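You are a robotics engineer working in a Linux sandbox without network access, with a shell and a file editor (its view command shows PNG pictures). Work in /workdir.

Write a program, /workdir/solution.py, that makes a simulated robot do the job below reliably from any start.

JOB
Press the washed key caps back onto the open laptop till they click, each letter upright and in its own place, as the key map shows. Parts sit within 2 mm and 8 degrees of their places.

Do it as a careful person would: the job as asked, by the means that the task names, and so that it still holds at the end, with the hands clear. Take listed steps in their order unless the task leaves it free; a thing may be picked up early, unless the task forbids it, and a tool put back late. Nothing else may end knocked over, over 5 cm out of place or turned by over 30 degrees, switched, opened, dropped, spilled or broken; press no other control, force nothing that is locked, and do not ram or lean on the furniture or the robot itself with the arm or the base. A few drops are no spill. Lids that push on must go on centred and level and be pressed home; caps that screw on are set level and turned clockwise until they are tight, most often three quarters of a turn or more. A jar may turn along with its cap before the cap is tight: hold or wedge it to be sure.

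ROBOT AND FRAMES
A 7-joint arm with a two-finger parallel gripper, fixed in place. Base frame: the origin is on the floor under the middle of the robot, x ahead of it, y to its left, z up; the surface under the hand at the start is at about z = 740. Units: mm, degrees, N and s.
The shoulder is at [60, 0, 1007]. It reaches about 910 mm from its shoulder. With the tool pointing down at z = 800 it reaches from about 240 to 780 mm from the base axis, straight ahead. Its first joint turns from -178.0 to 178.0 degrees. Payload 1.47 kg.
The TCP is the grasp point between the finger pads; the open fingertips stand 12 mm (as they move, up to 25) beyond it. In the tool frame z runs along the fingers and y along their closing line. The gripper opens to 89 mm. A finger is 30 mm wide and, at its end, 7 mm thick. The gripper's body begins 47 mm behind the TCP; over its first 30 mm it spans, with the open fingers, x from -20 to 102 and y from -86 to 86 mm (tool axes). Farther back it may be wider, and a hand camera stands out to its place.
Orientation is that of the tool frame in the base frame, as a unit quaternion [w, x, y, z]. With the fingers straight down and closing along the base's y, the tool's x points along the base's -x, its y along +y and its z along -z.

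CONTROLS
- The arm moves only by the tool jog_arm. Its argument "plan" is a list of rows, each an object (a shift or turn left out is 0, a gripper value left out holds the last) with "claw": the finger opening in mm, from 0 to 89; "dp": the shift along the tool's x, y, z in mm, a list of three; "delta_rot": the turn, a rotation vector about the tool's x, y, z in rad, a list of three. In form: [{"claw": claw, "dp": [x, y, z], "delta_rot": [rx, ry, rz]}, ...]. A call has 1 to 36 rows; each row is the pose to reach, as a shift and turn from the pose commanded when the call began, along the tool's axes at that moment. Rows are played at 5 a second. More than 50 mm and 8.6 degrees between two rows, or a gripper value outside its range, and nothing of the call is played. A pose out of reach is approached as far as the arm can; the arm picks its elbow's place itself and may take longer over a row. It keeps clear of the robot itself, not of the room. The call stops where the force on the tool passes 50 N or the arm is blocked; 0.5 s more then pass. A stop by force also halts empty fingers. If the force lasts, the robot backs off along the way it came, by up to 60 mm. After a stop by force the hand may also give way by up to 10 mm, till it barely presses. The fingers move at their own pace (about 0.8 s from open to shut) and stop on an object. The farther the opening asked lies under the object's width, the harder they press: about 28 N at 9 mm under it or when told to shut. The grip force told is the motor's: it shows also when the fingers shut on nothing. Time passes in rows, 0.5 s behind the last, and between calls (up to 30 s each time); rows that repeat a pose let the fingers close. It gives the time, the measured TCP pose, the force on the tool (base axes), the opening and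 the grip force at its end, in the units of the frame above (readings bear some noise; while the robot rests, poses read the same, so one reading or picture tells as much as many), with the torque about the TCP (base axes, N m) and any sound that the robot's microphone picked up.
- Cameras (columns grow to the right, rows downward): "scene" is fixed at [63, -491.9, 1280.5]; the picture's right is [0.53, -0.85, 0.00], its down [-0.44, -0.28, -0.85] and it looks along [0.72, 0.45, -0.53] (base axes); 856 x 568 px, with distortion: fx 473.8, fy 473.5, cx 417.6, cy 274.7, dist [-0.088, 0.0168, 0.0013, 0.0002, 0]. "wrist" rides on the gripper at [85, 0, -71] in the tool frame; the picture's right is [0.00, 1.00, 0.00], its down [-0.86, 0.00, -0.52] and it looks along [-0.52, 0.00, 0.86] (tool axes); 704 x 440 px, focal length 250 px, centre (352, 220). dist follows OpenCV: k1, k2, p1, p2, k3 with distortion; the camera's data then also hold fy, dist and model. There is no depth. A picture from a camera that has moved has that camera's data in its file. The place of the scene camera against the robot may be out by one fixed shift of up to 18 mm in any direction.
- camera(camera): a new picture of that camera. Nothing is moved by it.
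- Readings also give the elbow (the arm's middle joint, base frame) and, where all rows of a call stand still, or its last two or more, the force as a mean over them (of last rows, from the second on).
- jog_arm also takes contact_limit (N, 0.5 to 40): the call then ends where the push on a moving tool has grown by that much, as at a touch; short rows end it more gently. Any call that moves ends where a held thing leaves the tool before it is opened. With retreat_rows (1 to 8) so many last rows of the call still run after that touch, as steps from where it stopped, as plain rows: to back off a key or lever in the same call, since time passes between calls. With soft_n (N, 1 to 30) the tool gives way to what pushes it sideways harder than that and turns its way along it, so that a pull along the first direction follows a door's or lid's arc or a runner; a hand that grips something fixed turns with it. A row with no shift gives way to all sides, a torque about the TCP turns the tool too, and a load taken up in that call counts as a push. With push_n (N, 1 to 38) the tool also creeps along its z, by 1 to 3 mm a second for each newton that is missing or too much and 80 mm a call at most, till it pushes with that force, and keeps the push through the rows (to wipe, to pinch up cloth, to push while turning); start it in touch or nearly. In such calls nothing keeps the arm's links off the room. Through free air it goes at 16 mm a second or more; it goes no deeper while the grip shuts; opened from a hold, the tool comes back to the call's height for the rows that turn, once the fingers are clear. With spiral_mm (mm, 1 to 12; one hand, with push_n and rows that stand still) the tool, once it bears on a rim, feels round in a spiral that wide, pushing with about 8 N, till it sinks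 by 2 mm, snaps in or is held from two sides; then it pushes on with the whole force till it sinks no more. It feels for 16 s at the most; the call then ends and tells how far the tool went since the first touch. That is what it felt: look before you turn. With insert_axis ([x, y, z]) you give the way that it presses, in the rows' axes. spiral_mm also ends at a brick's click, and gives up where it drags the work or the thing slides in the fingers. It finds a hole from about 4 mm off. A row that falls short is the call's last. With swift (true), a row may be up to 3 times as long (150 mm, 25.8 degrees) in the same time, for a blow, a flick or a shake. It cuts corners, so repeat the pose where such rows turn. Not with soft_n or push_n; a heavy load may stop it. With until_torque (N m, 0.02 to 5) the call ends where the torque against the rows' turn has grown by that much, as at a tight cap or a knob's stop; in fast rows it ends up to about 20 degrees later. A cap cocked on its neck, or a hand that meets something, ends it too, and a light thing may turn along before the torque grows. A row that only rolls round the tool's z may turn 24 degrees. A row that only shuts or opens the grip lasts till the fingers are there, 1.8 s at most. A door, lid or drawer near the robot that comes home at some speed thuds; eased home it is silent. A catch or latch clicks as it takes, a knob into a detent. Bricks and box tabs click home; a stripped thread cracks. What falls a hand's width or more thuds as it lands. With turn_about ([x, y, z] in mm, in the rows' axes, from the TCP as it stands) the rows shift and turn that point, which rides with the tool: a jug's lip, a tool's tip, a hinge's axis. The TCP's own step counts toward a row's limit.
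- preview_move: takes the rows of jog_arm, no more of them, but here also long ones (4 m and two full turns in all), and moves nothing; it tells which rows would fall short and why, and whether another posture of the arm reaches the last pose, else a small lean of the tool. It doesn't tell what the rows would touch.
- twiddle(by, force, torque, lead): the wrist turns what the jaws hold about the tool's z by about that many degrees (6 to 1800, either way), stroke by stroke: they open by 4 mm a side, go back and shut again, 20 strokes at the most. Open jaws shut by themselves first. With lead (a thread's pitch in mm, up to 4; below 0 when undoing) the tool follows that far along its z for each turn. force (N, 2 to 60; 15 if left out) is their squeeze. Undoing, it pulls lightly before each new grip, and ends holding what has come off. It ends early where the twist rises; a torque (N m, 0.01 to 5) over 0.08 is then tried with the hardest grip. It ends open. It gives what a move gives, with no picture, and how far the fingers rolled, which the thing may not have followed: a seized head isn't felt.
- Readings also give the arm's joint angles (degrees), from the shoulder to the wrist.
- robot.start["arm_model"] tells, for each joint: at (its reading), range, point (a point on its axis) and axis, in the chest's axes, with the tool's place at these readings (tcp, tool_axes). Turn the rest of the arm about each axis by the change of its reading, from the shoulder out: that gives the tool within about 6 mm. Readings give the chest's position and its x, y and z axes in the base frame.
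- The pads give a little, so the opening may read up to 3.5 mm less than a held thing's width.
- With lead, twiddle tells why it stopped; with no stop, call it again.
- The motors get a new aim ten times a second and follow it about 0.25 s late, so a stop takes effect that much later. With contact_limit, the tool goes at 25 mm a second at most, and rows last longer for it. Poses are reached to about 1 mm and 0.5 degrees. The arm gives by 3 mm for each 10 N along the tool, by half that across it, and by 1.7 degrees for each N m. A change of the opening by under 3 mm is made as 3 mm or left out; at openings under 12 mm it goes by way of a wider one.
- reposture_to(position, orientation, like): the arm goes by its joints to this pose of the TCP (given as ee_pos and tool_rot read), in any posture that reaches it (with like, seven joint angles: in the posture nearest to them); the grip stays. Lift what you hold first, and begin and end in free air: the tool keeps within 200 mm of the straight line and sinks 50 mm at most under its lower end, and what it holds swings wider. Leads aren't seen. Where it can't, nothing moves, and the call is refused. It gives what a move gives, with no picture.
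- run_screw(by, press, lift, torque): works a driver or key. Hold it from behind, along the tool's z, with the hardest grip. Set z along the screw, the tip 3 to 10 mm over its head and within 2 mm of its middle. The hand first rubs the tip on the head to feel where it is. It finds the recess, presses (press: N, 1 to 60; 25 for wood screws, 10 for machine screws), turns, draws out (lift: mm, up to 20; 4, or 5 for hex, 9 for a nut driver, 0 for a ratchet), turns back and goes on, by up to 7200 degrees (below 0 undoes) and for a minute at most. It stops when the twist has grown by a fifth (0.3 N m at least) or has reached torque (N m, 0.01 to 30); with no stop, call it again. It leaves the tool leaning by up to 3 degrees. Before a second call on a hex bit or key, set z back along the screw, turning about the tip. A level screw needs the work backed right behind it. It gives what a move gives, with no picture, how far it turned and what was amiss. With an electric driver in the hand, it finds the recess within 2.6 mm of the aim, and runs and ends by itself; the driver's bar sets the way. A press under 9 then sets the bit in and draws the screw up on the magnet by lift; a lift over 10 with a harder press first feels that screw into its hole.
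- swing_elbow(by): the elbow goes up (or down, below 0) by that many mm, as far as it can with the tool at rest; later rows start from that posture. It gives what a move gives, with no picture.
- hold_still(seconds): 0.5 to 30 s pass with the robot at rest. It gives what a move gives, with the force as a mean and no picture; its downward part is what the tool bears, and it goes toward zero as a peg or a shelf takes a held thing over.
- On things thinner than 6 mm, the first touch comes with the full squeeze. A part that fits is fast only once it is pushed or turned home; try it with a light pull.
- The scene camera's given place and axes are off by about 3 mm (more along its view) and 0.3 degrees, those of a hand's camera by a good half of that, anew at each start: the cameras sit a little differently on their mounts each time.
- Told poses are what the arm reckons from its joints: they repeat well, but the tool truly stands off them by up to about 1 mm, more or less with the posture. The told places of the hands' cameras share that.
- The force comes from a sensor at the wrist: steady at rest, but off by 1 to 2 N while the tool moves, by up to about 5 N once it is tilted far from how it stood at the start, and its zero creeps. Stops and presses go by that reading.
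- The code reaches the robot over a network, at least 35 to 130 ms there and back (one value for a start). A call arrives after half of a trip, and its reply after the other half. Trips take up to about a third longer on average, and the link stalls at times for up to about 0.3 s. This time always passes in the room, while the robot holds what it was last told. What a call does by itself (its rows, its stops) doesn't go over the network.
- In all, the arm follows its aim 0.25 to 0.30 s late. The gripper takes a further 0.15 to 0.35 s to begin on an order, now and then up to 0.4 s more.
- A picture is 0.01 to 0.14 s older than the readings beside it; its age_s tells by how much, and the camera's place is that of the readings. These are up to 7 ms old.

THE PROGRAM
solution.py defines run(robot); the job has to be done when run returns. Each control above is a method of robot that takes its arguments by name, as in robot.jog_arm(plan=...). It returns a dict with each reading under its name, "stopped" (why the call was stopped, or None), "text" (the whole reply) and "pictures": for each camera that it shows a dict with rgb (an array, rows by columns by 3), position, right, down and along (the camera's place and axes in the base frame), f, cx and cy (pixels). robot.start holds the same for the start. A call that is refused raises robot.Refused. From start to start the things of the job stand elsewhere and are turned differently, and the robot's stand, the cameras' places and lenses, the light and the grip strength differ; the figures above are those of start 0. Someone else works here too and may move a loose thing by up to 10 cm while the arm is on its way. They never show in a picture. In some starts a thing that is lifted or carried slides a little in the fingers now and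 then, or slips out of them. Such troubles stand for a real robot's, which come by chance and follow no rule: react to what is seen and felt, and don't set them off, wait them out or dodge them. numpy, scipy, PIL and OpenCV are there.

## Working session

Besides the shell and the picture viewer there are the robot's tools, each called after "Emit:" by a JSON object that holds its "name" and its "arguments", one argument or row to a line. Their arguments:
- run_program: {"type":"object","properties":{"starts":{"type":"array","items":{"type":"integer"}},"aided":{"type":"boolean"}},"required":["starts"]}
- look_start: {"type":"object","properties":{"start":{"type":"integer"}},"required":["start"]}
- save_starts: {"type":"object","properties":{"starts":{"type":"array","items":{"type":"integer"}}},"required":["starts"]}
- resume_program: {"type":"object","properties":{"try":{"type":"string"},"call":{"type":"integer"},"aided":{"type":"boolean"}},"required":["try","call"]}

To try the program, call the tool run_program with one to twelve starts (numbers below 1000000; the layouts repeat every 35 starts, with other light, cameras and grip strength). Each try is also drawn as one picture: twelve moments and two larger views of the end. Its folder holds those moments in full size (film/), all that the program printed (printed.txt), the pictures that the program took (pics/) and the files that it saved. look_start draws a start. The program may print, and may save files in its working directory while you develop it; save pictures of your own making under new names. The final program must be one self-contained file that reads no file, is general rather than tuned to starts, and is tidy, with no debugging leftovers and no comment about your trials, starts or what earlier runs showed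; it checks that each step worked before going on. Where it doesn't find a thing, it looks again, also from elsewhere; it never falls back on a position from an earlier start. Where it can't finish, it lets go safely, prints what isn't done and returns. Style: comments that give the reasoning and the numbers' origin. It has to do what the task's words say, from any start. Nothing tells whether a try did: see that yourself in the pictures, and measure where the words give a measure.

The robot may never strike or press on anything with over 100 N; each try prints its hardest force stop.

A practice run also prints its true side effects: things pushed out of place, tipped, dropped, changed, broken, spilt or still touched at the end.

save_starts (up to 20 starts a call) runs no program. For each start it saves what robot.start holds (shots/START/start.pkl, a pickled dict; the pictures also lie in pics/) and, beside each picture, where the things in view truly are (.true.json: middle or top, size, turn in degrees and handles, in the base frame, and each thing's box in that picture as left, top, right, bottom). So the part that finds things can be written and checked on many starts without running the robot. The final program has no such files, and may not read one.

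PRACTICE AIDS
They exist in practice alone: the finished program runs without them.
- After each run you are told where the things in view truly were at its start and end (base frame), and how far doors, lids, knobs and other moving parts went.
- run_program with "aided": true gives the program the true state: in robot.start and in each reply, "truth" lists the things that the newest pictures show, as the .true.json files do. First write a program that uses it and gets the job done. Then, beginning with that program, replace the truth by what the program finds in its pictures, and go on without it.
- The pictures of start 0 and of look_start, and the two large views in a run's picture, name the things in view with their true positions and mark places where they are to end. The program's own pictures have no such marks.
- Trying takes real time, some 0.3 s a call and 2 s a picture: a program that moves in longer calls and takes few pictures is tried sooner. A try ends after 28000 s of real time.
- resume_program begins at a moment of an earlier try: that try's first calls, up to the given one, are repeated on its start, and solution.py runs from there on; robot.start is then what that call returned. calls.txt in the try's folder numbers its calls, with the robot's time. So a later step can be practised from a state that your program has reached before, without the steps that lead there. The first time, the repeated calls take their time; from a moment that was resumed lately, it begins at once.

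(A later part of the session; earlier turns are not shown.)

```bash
        cost, goal, opening = grips[bench.go_to_any([(c, pose.with_edge_at(height)) for c, pose, _ in grips], widest)]
        goal = goal._replace(yaw=self.arm.pose.yaw)
        DBG("GRAB", round(cost / 20), "askew", round(wrap(4 * (goal.yaw - cap.top.yaw)) / 4), "lean", goal.lean, "hold", ((cap.middle - goal.tcp) @ goal.axes).round(1), "opening", round(opening), "edge", bench.laptop.local(goal.low_edge).round(1))
        self.arm.grip(opening)
        shut = self.close_on(goal, height)
        return (cap.middle - shut.tcp) @ shut.axes * [1, 0, 1]

    def bring_out(self, cap):
        """Move a cap to the palm rest, where it lies flat and free on all sides."""
        arm, bench = self.arm, self.bench
        spot = max(bench.laptop.at(PALM_SPOTS),
                   key=lambda spot: min([40] + [level_distance(spot, other.middle) for other in bench.caps]))
        hold = self.grab(cap)
        bench.go_to_any([(0, pose_for(hold, spot, arm.pose.yaw + by, arm.pose.lean).with_edge_at(spot[2] + 14))
                         for by in range(0, 360, 30)], PINCH)
        self.set_down(18)
        return spot

    def plan_turning(self):
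        """A free peg, and the yaw at which the hand can swing over it."""
        arm, bench, ways = self.arm, self.bench, []
        for peg, side in itertools.product(bench.board.at(PEGS), (0, 90, 180, 270)):
            if all(level_distance(peg, cap.middle) > 30 for cap in bench.caps):
                for pose in windings(Pose(peg, bench.board.yaw + side, 0.0)):
                    swing = [pose_for(TURN_HOLD, peg + 2 * UP, pose.yaw, lean) for lean in np.linspace(*TURN_LEANS, 9)]
                    if all(map(bench.can_take, swing)):
                        ways.append((np.mean([arm.effort(arm.pose, p) for p in swing]), peg, swing))
        for _, peg, swing in sorted(ways, key=lambda way: way[0])[:12]:
            with contextlib.suppress(NoWay):
                if arm.can_follow(bench.route(arm.pose, swing[4]) + [swing[0], swing[-1]]):
                    return peg, swing[0].yaw
        raise NoWay("no free peg is in reach to turn the cap over on")

    def turn_over(self, cap):
        """Turn a cap that lies face down by two quarter turns, one that stands on edge by one.

        It is done on top of a peg: the fingers straddle it, so they can lean far without meeting
        the ground. The hand takes the cap leaning back, swings over and sets it down again."""
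        arm = self.arm
        peg, yaw = self.plan_turning()
        middles = [CAP / 2] if min(cap.size) < 11 else [CAP_HEIGHT / 2, CAP / 2]
        DBG("TURN", peg.round(), round(yaw), middles)
        hold = self.grab(cap)
        over = pose_for(hold, peg + (middles[0] + 7) * UP, yaw, arm.pose.lean)
        arm.move(*self.bench.route(arm.pose, over))
        arm.aim(over)
        self.set_down(11)
        for middle in middles:
            back, fore = (pose_for(TURN_HOLD, peg + 24 * UP, yaw, lean) for lean in TURN_LEANS)
            arm.move(pose_for(TURN_HOLD, peg + 24 * UP, yaw, arm.pose.lean), back)
            goal = pose_for(TURN_HOLD, peg + middle * UP, yaw, back.lean)
            self.close_on(goal, goal.low_edge[2] + 8)
            arm.move(back, fore)
            arm.aim(fore.shifted(-11 * UP))
            self.set_down(16)
        return peg

    # ---- the whole job

    def is_at_hand(self, cap):
        return bool(cap.letter) and self.bench.is_on_peg(cap.top.origin)

    def lies_on_own_seat(self, cap):
        bench = self.bench
        return (cap.letter and level_distance(cap.middle, bench.seat(cap.letter).origin) < 8
                and cap.top.origin[2] < bench.level(LOOSE_TOP + 2.5)
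                and self.finder.shows_on_seat(bench.look_at_seats((90, 180, 270), 135.0), [cap.letter], LOOSE_TOP))

    def advance(self, cap):
        """Do the next thing that a cap needs. Tells where it was left, unless that is its seat."""
        if not self.is_at_hand(cap):
            cap = self.finder.look_closer(cap)
        on_palm_rest = self.bench.is_on_palm_rest(cap.middle)
        DBG("ADVANCE", cap.letter, round(cap.score, 2), cap.top.origin.round(1), round(cap.top.yaw), np.round(cap.size, 1))
        if self.is_at_hand(cap) or (on_palm_rest and cap.letter):
            return self.fit(cap)
        if self.lies_on_own_seat(cap):
            return self.press(cap.letter, self.arm.clicks)
        return self.turn_over(cap) if on_palm_rest else self.bring_out(cap)

    def check(self):
        """Strike off the list any cap that no view of the keyboard shows in its place."""
        doubtful = set(self.bench.done)
        for sides in ((90, 180, 270), (90,), (270,)):
            if doubtful:
                doubtful -= set(self.finder.shows_on_seat(self.bench.look_at_seats(sides, 150.0), doubtful, KEY_TOP))
        self.bench.done -= doubtful

    def work(self):
        """Fit the caps, strays first, since a stray may lie where the fingers have to go.

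        Whenever a step fails or leaves a cap somewhere, the things are looked for afresh."""
        bench, finder = self.bench, self.finder
        finder.find_laptop()
        lead, checked, empty_searches = None, False, 0
        for step in range(MOST_STEPS):
            cap = None
            try:
                if not bench.missing:
                    self.check()
                    if not bench.missing:
                        return
                if lead is not None or not bench.caps:
                    if step:
                        finder.follow_laptop()
                    finder.search(lead)
                    empty_searches = 0 if bench.caps else empty_searches + 1
                if empty_searches == 2:
                    return
                if bench.caps:
                    cap = min(bench.caps, key=lambda cap: (self.failures(cap), self.is_at_hand(cap),
                                                           LETTERS.index(cap.letter) if cap.letter else -1))
                    bench.caps = [other for other in bench.caps if other is not cap]
                    lead = self.advance(cap)
            except Trouble as trouble:
                print(f"{'Cap ' + (cap.letter or 'without a legend') if cap else 'Looking'}: {trouble}.")
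                DBG("TROUBLE", trouble)
                self.failed_at += [cap.middle] if cap else []
                lead = self.arm.measured.low_edge
                self.let_go()


def run(robot):
    job = Job(robot)
    try:
        job.work()
    except (Trouble, robot.Refused) as trouble:
        print(f"Gave up: {trouble}.")
        if job.bench.laptop:
            job.let_go()
    missing = job.bench.missing
    print(f"Not done: {', '.join(missing)} not fitted." if missing else "All caps have clicked into their places.")
EOF
python3 - <<'EOF'
s=open('/workdir/dev/part1.py').read()+open('/workdir/dev/part2.py').read()
s=s.replace("import itertools\n","import contextlib\nimport functools\nimport itertools\n")
s=s.replace('''    """A step did not work out; the job goes on from a fresh look."""
''','''    """A step did not work out; the job goes on from a fresh look."""


class NoWay(Trouble):
    """The arm cannot get there; nothing has moved."""
''')
s=s.replace('raise Trouble("no clear way leads there")','raise NoWay("no clear way leads there")')
s=s.replace("def go_to_any(self, choices, opening, linger=0):","def go_to_any(self, choices, opening, linger=0, height=TRAVEL):")
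s=s.replace("route = self.route(arm.pose, pose, max(opening, arm.width))","route = self.route(arm.pose, pose, max(opening, arm.width), height)")
s=s.replace("            # Between two leans the low edge changes sides and dips, hence the margin.\n","")
s=s.replace('''# A legend correlates by over 0.92 with its own drawing, other legends and white corners by less.
SURE = 0.92
''','''READABLE = 0.85     # seen from above, a legend correlates with its own drawing by 0.9 and more
''')
s=s.replace('''def dark_outlines(''','''def is_mat(grey, red):
    """The green mat is told by its colour, as its shadows are as dark as a cap."""
    return red < -0.2 * (grey + 10)


def is_cap_coloured(view, frame):
    """White on black, unlike a corner of the board on the mat or a peg in its shadow."""
    grey, red = (view.flatten(image, frame, 6, 2.0) for image in (view.grey, view.red))
    blank, ink = np.percentile(grey, (30, 97))
    return blank < 0.65 * ink and is_mat(grey, red).mean() < 0.15


def dark_outlines(''')
s=s.replace('''counts as
    dark. The green mat is told by its colour, as its shadows are as dark as a cap."""''','''counts as
    dark."""''')
s=s.replace("grey[red < -0.2 * (grey + 10)] = 255.0","grey[is_mat(grey, red)] = 255.0")
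s=s.replace('''# Link lengths from''','''# Turning a cap over: the hand's leans before and after a quarter turn, as far as its body and its
# camera allow, and the cap's middle in the tool frame, so set that in both leans the fingers
# reach about a peg's height under it.
TURN_LEANS, TURN_HOLD = (-53.0, 35.0), (-3.0, 0.0, TIP - 4.0)
# Link lengths from''')
s=s.replace('''# The drying board's frame''','''# Places to look at, a view's width apart: round the laptop for the board, and on and beside the
# laptop for a lost cap.
BOARD_STATIONS = [(-10, 170), (-150, 170), (110, 190), (-10, 300), (-250, -60), (-60, -370)]
CAP_STATIONS = [(0, 70), (-20, -25), (-110, 10), (100, 80), (-110, 90), (-20, -110), (-130, -90), (-200, 20)]
MOST_STEPS = 60     # one for each cap, and three times as many for setbacks

# The drying board's frame''')
open('/workdir/dev/core.py','w').write(s)
EOF
rm dev/part1.py dev/part2.py; python3 -c "
import sys; sys.path.insert(0,'dev'); import core"; wc dev/core.py
```

```text
 1372  8370 70410 dev/core.py
```

```bash
cd /workdir; ls; ls dev; sed -n 1,400p dev/core.py
```

```text
dev
out
pics
runs
shots
solution.py
start0
__pycache__
core.py
core_v1.py
core_v2.py
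exp_drop.py
exp_flip.py
held.py
kin.py
lib.py
mont.py
show.py
t1.py
t10.py
t11.py
t2.py
t3.py
t3b.py
t4.py
t5.py
t6.py
t7.py
t8.py
t9.py
vis.py
"""Press the washed key caps back onto the laptop.

The hand camera finds the bare seats and the drying board; one touch on the palm rest gives the
height. Each cap is read, lifted off its peg, turned upright, laid on its seat and pressed till
it clicks. A cap that gets lost on the way is searched for, set on the palm rest, turned over if
it lies face down, and fitted from there. Units are mm, degrees and N.
"""
import contextlib
import functools
import itertools
import math
from typing import NamedTuple

import cv2
import numpy as np
from scipy.ndimage import maximum_filter
from scipy.optimize import least_squares
from scipy.spatial.transform import Rotation

UP = np.array([0.0, 0.0, 1.0])
DBG = lambda *a: print(*a, file=open("log.txt", "a"))  # DBG

# The laptop's frame has its origin on the red cross of Q's seat, x toward the screen and y to
# the left. Heights are counted from the plane of the crosses. Lengths were measured in pictures
# of the hand camera, heights by touch.
PITCH = 19.0
# The key map shows the usual rows, staggered by a quarter and by three quarters of a key.
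SEATS = {letter: np.array([-PITCH * row, -PITCH * (column + stagger), 0.0])
         for row, (letters, stagger) in enumerate((("QWERT", 0), ("ASDFG", 0.25), ("ZXCVB", 0.75)))
         for column, letter in enumerate(letters)}
# From left to right: coming from the board, a cap then never passes over another bare seat.
LETTERS = sorted(SEATS, key=lambda letter: -SEATS[letter][1])
MIDDLE = SEATS["D"]
KEY_TOP = 2.0           # a cap that has clicked, and the other keys
LOOSE_TOP = 3.2         # a cap that only lies on its seat
DECK, MAT = -6.7, -20.6
DECK_BLOCK = (-57.5, -100.0, DECK), (102.5, 152.0)      # middle of the top, half sizes
KEYS_BLOCK = (-19.0, -100.0, KEY_TOP), (46.5, 137.0)
HINGE, SCREEN_SLOPE, SCREEN_TOP = 45.0, 0.88, 132.0
PALM_SPOTS = [(-110.0, 10.0, DECK), (-115.0, -25.0, DECK)]      # free deck left of the touch pad
TABLE = 740.0           # in the base frame, from the robot's description; a first guess only

# Places to look at, a view's width apart: round the laptop for the board, and on and beside the
# laptop for a lost cap.
BOARD_STATIONS = [(-10, 170), (-150, 170), (110, 190), (-10, 300), (-250, -60), (-60, -370)]
CAP_STATIONS = [(0, 70), (-20, -25), (-110, 10), (100, 80), (-110, 90), (-20, -110), (-130, -90), (-200, 20)]
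MOST_STEPS = 60     # one for each cap, and three times as many for setbacks

# The drying board's frame has its origin on top of the middle peg and x along the long side.
PEG_TOP, PEG_HEIGHT, HALF_PEG = -3.1, 12.0, 6.0
HALF_BOARD = (102.0, 60.0)
ROW_GAP, COLUMN_GAP = 40.0, 38.0
PEGS = [np.array([ROW_GAP * row, COLUMN_GAP * column, 0.0]) for row in range(-2, 3) for column in (-1, 0, 1)]

# A cap is a hollow box; hung on a peg, it stands out by the thickness of its top.
CAP, CAP_HEIGHT, CAP_OVER_PEG = 16.0, 6.0, 2.0

# The hand. TIP is how far the fingertips stand beyond the TCP at about a cap's width.
TIP, HALF_FINGER, FINGER_THICKNESS = 24.5, 15.0, 7.3
GRIP_DEPTH = 5.0        # most of a cap's side, yet its rim shows under the fingers
WIDE, OPEN, LET_GO = 89.0, 24.0, 22.0
PINCH = 12.0            # 4 mm under a cap's width squeezes with about 20 N
CARRY = 11.0            # fingertips with a cap: low, so that a cap that slips falls only a little
TRAVEL = 24.0           # fingertips otherwise: above even a cap that stands on edge on the keys
# Turning a cap over: the hand's leans before and after a quarter turn, as far as its body and its
# camera allow, and the cap's middle in the tool frame, so set that in both leans the fingers
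# reach about a peg's height under it.
TURN_LEANS, TURN_HOLD = (-53.0, 35.0), (-3.0, 0.0, TIP - 4.0)
# Link lengths from arm_model. The forearm's roll axis lies FOREARM_KINK off the line from the
# elbow to the wrist.
UPPER_ARM, FOREARM, WRIST_OFFSET, FLANGE = 297.7, 351.2, 76.0, 247.0
FOREARM_KINK = math.radians(12.7)

# The legends, traced from pictures of the caps: stroke width, lowest and highest ink, and the
# strokes' centre lines as right,up from the middle of the cap. A legend sits in the upper left
# of its cap, which tells S, X and Z from their upside-down selves.
GLYPHS = {
    "Q": (1.6, -2.3, 6.2, "0,2.6 -0.1,4.3 -1.1,5.2 -3,5.8 -4.6,4.5 -5.1,2.8 -4.6,1.1 -3.7,0.4 -2,-0.2 -0.2,1.2 0.2,3.1 / -2.1,-1 -1.2,-1.9 -0.4,-1.6"),
    "W": (1.4, -1.1, 5.3, "-5.3,5.2 -3.6,-2 -1.8,5.8 0.1,-1.9 1.6,5.1"),
    "E": (1.9, -2.2, 6.4, "0.7,5.6 -4.4,5.7 -4.4,-1.5 0.8,-1.4 / -4.5,2.1 0.2,2.2"),
    "R": (1.9, -2.2, 6.1, "-4.5,-2.2 -4.6,5.4 -0.7,5.3 0.7,4.4 0.8,2.9 -0.7,1.5 -4.7,1.8 / -1.2,1.5 1.1,-2.1"),
    "T": (2, -2.2, 6.3, "-5.4,5.7 0.2,5.8 / -2.6,5.8 -2.6,-2.1"),
    "A": (1.8, -2, 6.3, "-5.4,-1.8 -2.3,6.8 0.8,-1.8 / -4.3,0.9 -0.4,0.8"),
    "S": (1.8, -2.2, 6.2, "0,4.6 -1.6,5.7 -3.5,5.7 -4.9,4.2 -4.5,2.8 0,1.4 0.3,-0.2 -1.2,-1.7 -3.7,-1.4 -5.1,-0.3"),
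    "D": (1.9, -1.9, 6.2, "-4.4,-1.3 -4.4,5.7 -1.4,5.6 0.5,4.3 1.1,2.2 0.4,0 -1.5,-1.3 -4.5,-1.3"),
    "F": (1.9, -2.5, 6.1, "0,5.4 -4.7,5.5 -4.6,-2.5 / -4.8,1.4 -0.2,1.5"),
    "G": (1.7, -1.9, 5.9, "0.4,4.1 -1.5,5.4 -3.8,4.7 -4.9,3.4 -4.9,0.7 -3.9,-0.7 -1.6,-1.5 0.7,-0.4 0.8,1.5 -1.2,1.6"),
    "Z": (1.7, -1.9, 6.6, "-4.6,5.8 0.3,5.8 -5.1,-1.1 0.5,-1.1"),
    "X": (1.9, -2.4, 6.3, "-5.2,5.8 0.4,-1.9 / 0.2,5.9 -5.5,-2"),
    "C": (2, -2.6, 7.2, "0.7,3.9 -0.7,4.9 -2.8,5 -4.3,4.1 -5,2.4 -4.8,-0.1 -3.6,-1.4 -1.3,-2.1 0.8,-0.5"),
    "V": (1.9, -2, 6.5, "-5.4,6.2 -2.4,-2.3 0.6,6.6"),
    "B": (1.9, -1.8, 6.6, "-4.7,-1.1 -4.8,5.9 -1.4,5.9 0.2,5 0.4,4.2 -0.7,2.6 0.8,1.1 0.6,-0.1 -1.1,-1.1 -4.8,-0.9 / -4.8,2.6 -2.2,2.5"),
}


class Trouble(Exception):
    """A step did not work out; the job goes on from a fresh look."""


class NoWay(Trouble):
    """The arm cannot get there; nothing has moved."""


# ---------------------------------------------------------------------------------- geometry

def wrap(angle):
    return (angle + 180.0) % 360.0 - 180.0


def turn(yaw):
    c, s = math.cos(math.radians(yaw)), math.sin(math.radians(yaw))
    return np.array([[c, -s, 0.0], [s, c, 0.0], [0.0, 0.0, 1.0]])


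def box(x, y, half_x, half_y):
    return (abs(x) < half_x) & (abs(y) < half_y)


def level_distance(a, b):
    return math.hypot(*(a - b)[:2])


class Frame(NamedTuple):
    """A level frame: x points along the heading yaw (a letter's 'up'), y to its left."""
    origin: np.ndarray
    yaw: float

    def at(self, local):
        return self.origin + np.asarray(local, float) @ turn(self.yaw).T

    def local(self, points):
        return (points - self.origin) @ turn(self.yaw)

    def moved(self, local, yaw=0.0):
        return Frame(self.at(local), self.yaw + yaw)


class Block(NamedTuple):
    """Something box-shaped: the frame of its top and its half sizes."""
    top: Frame
    half: tuple

    def covers(self, points, margin=0.0):
        local = self.top.local(points)
        return box(local[..., 0], local[..., 1], self.half[0] + margin, self.half[1] + margin)


def height_under(points, blocks, margin=0.0):
    """Top of the highest block over or under each point, the blocks grown by margin."""
    return np.max([np.where(block.covers(points, margin), block.top.origin[2], -np.inf)
                   for block in blocks], axis=0)


class Pose(NamedTuple):
    """A pose of the tool: pointing down, turned by yaw, leaning about the closing line.

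    The yaw is not wrapped, so it also tells how the last joint is wound. A positive lean lowers
    the camera."""
    tcp: np.ndarray
    yaw: float
    lean: float

    @property
    def axes(self):
        c, s = math.cos(math.radians(self.lean)), math.sin(math.radians(self.lean))
        return turn(self.yaw) @ np.array([[-c, 0.0, s], [0.0, 1.0, 0.0], [-s, 0.0, -c]])

    def at(self, local):
        return self.tcp + np.asarray(local, float) @ self.axes.T

    def shifted(self, by):
        return self._replace(tcp=self.tcp + by)

    def toward(self, other, share):
        return Pose(*(a + (b - a) * share for a, b in zip(self, other)))

    def differs(self, other):
        return (np.linalg.norm(self.tcp - other.tcp)
                + abs(self.yaw - other.yaw) + abs(self.lean - other.lean)) > 0.5

    @property
    def low_edge(self):
        return self.at(low_edge_for(self.lean))

    def with_edge_at(self, height):
        return self.shifted((height - self.low_edge[2]) * UP)


def low_edge_for(lean):
    """The lowest part of the fingertips, in the tool frame."""
    return np.array([HALF_FINGER * np.sign(lean), 0.0, TIP])


def pose_for(local, point, yaw, lean):
    """The pose that brings a point of the tool frame to a point of the base frame."""
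    return Pose(point - Pose(np.zeros(3), yaw, lean).at(local), yaw, lean)


def windings(pose):
    """The same pose with the last joint wound in each way that the arm might offer."""
    return [pose._replace(yaw=wrap(pose.yaw) + full) for full in (-720, -360, 0, 360)]


def finger_points(opening):
    """Points on the outline of the lowest 30 mm of both fingers, all along their way shut."""
    outline = [(x, TIP) for x in np.linspace(-HALF_FINGER, HALF_FINGER, 13)]
    outline += [(side * HALF_FINGER, TIP - back) for side in (-1, 1) for back in np.arange(2.5, 31, 2.5)]
    across = np.linspace(CAP / 2, opening / 2 + FINGER_THICKNESS, int(opening / 4))
    return np.array([(x, side * y, z) for x, z in outline for y in across for side in (-1, 1)])


def tool_axes(reading):
    w, x, y, z = reading["tool_rot"]
    return Rotation.from_quat([x, y, z, w]).as_matrix()


# ---------------------------------------------------------------------------------- pictures

class View:
    """A picture of the hand camera and where it was taken from.

    mount is the camera's place in the tool frame and a small turn that corrects its told axes."""

    def __init__(self, picture, reading, mount):
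        self.tcp, self.tool = np.array(reading["ee_pos"], float), tool_axes(reading)
        self.told_axes = np.column_stack([picture[name] for name in ("right", "down", "along")])
        # The told centre counts from the picture's corner, array indices from a pixel's middle.
        self.lens = np.array([[picture["f"], 0, picture["cx"] - 0.5],
                              [0, picture["f"], picture["cy"] - 0.5], [0, 0, 1]])
        rgb = picture["rgb"].astype(np.float32)
        self.grey = rgb.mean(2)
        self.red = rgb[..., 0] - rgb[..., 1]            # the crosses; the mat is far below zero
        self.white = rgb.min(2)                         # the board
        self.light = 2 * rgb.max(2) - rgb.min(2)        # ink, board and mat alike, against a cap
        self.remount(mount)

    def remount(self, mount):
        self.position = self.tcp + self.tool @ mount[:3]
        self.matrix = self.lens @ (self.told_axes @ Rotation.from_rotvec(mount[3:]).as_matrix()).T

    def project(self, points):
        p = (points - self.position) @ self.matrix.T
        return p[..., :2] / p[..., 2:]

    def along_ray(self, points, height):
        """Where the lines of sight through points pass a height."""
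        rays = points - self.position
        return self.position + rays * (height - self.position[2]) / rays[..., 2:]

    def sees(self, points):
        """Which points are in the picture and not behind the wide open hand."""
        pixels = self.project(points)
        inside = ((pixels > 2) & (pixels < np.array(self.grey.shape[::-1]) - 3)).all(-1)
        x, y, z = ((points - self.position) @ self.tool).T
        # Slopes of the lines of sight that graze the fingertips, the pads and the hand's body.
        return inside & ((-x < 0.78 * z) | ((abs(y) < -0.38 * x) & (-x < 2.3 * z)))

    def flatten(self, image, frame, half, scale):
        """The level square round frame as seen from above, x up, at scale px/mm."""
        size = int(round(2 * half * scale))
        edge = (size - 1) / 2 / scale
        corner = frame.at([edge, edge, 0])
        forward, left, _ = turn(frame.yaw).T
        warp = self.matrix @ np.column_stack([-left / scale, -forward / scale, corner - self.position])
        return cv2.warpPerspective(image, warp, (size, size), flags=cv2.INTER_CUBIC | cv2.WARP_INVERSE_MAP)


def plane_grid(half, scale):
    """x and y of each pixel of a flattened picture."""
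    size = int(round(2 * half * scale))
    ticks = ((size - 1) / 2 - np.arange(size)) / scale
    return np.meshgrid(ticks, ticks, indexing="ij")


def plane_points(frame, half, scale):
    x, y = plane_grid(half, scale)
    return frame.at(np.dstack([x, y, np.zeros_like(x)]))


def draw(shape, half, scale, blur):
    """Template of shape(x, y): drawn finely, blurred by blur mm, sampled at scale px/mm."""
    fine = shape(*plane_grid(half, 4 * scale)).astype(np.float32)
    fine = cv2.GaussianBlur(fine, (0, 0), 4 * scale * blur, borderType=cv2.BORDER_REPLICATE)
    return cv2.resize(fine, None, fx=0.25, fy=0.25, interpolation=cv2.INTER_AREA)


def glyph_shape(letter):
    width, bottom, top, strokes = GLYPHS[letter]

    def shape(x, y):
        at = -y + 1j * x
        ink = np.zeros(x.shape, bool)
        for stroke in strokes.split("/"):
            points = [complex(*map(float, pair.split(","))) for pair in stroke.split()]
                ink |= abs(at - a - np.clip(((at - a) / (b - a)).real, 0, 1) * (b - a)) < width / 2
        return ink & (x > bottom) & (x < top)
    return shape


def cross_shape(x, y):
    return box(x, y, 2.4, 0.6) | box(x, y, 0.6, 2.4)


def on_each_seat(shape):
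    return lambda x, y: sum(shape(x - dx, y - dy) for dx, dy, _ in (s - MIDDLE for s in SEATS.values()))


def keyboard_shape(x, y):
    """White seats in a black band of keys, with the grey deck before and behind it."""
    return on_each_seat(lambda x, y: box(x, y, 6.5, 6.5))(x, y) + 0.4 * (abs(x) > 49)


def board_shape(x, y):
    return box(x, y, *HALF_BOARD)


FINE, COARSE = 3.0, 0.4     # px/mm for single keys, and for finding large things
# Three blurs, since cameras and distances differ in sharpness.
LETTER_PICTURES = {letter: [draw(glyph_shape(letter), 7, FINE, blur) for blur in (0.4, 0.7, 1.0)]
                   for letter in LETTERS}
LETTER_BANK = np.array([((t - t.mean()) / t.std()).ravel() for k in LETTERS for t in LETTER_PICTURES[k]])
GLYPH_MIDDLE = np.array([2.1, 2.2, 0.0])
CROSS_PICTURE = draw(cross_shape, 4, FINE, 0.5)
CROSSES_PICTURE = draw(on_each_seat(cross_shape), 56, 1.0, 1.2)
KEYBOARD_PICTURE = draw(keyboard_shape, 75, COARSE, 2.0)
# Cut down to a rim of 15 mm round the board, which keeps the laptop out of it.
BOARD_PICTURES = {scale: draw(board_shape, 115, scale, 1 / scale)[:, int(40 * scale):-int(40 * scale)]
                  for scale in (COARSE, 1.0)}
READABLE = 0.85     # seen from above, a legend correlates with its own drawing by 0.9 and more


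def vertex(values, i):
    """Offset of a sampled peak from its highest sample i."""
    if not 0 < i < len(values) - 1:
        return 0.0
    a, b, c = values[i - 1:i + 2]
    return 0.5 * (a - c) / min(a - 2 * b + c, -1e-9)


def correlate(flat, template):
    """Normalised correlation; a floor of 2 grey levels keeps blank areas from scoring."""
    even = np.full(template.shape, 1 / template.size, np.float32)
    flat = flat - flat.mean()
    mean, square = (cv2.matchTemplate(f, even, cv2.TM_CCORR) for f in (flat, flat * flat))
    unit = (template - template.mean()) / template.std() / template.size
    return cv2.matchTemplate(flat, unit, cv2.TM_CCORR) / np.sqrt(np.maximum(square - mean * mean, 0) + 4)


def match(view, image, templates, scale, guess, reach, turns=(0.0,)):
    """Best (correlation, frame) of the templates within reach mm of guess, at the given turns."""
    found = []
    for angle in turns:
        frame = guess._replace(yaw=guess.yaw + angle)
        flat = view.flatten(image, frame, len(templates[0]) / scale / 2 + reach, scale)
        scores = max((correlate(flat, t) for t in templates), key=np.max)
        row, column = np.unravel_index(scores.argmax(), scores.shape)
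        peak = np.array([row + vertex(scores[:, column], row), column + vertex(scores[row], column)])
        x, y = ((np.array(scores.shape) - 1) / 2 - peak) / scale
        found.append((float(scores.max()), frame.moved([x, y, 0])))
    scores = [score for score, _ in found]
    best = int(np.argmax(scores))
    between = vertex(scores, best) * (turns[1] - turns[0]) if len(turns) > 2 else 0.0
    return scores[best], found[best][1].moved([0, 0, 0], between)


def match_letter(view, letter, guess, reach, turns=(0.0,)):
    return match(view, view.light, LETTER_PICTURES[letter], FINE, guess, reach, turns)


def match_cross(view, guess, reach):
    return match(view, view.red, [CROSS_PICTURE], FINE, guess, reach)


def glyph_spots(view, centre, half):
    """Places that look like a light mark, narrower than 11 mm, on a dark ground."""
    frame = Frame(centre, 0.0)
    flat = view.flatten(view.light, frame, half, 1.0)
    ground = cv2.morphologyEx(flat, cv2.MORPH_OPEN, cv2.getStructuringElement(cv2.MORPH_ELLIPSE, (11, 11)))
    ink = cv2.GaussianBlur((flat - ground) / (np.maximum(ground, 0) + 40), (0, 0), 2.5)
    return plane_points(frame, half, 1.0)[(ink == maximum_filter(ink, 9)) & (ink > 0.15)]


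def read_cap(view, spot):
    """(correlation, letter, frame) of the cap whose legend lies at spot.

    All letters are tried at all turns in one product; the best three are then fitted closely."""
    frames = [Frame(spot, yaw).moved(-GLYPH_MIDDLE) for yaw in np.arange(0.0, 360.0, 10.0)]
    rough = []
    for frame in frames:
        flat = view.flatten(view.light, frame, 9, FINE)
        windows = np.lib.stride_tricks.sliding_window_view(flat, LETTER_PICTURES["Q"][0].shape)[::2, ::2]
        windows = windows.reshape(-1, LETTER_BANK.shape[1])
        scores = windows @ LETTER_BANK.T / (windows.std(1, keepdims=True) + 1e-3)
        rough.append(scores.max(0).reshape(len(LETTERS), -1).max(1))
    fits = []
    for i in np.argsort(-np.max(rough, 0))[:3]:
        score, frame = match_letter(view, LETTERS[i], frames[np.argmax(rough, 0)[i]], 3, np.arange(-9.0, 10, 3))
        fits.append((score, LETTERS[i], frame))
    return max(fits, key=lambda fit: fit[0])
```

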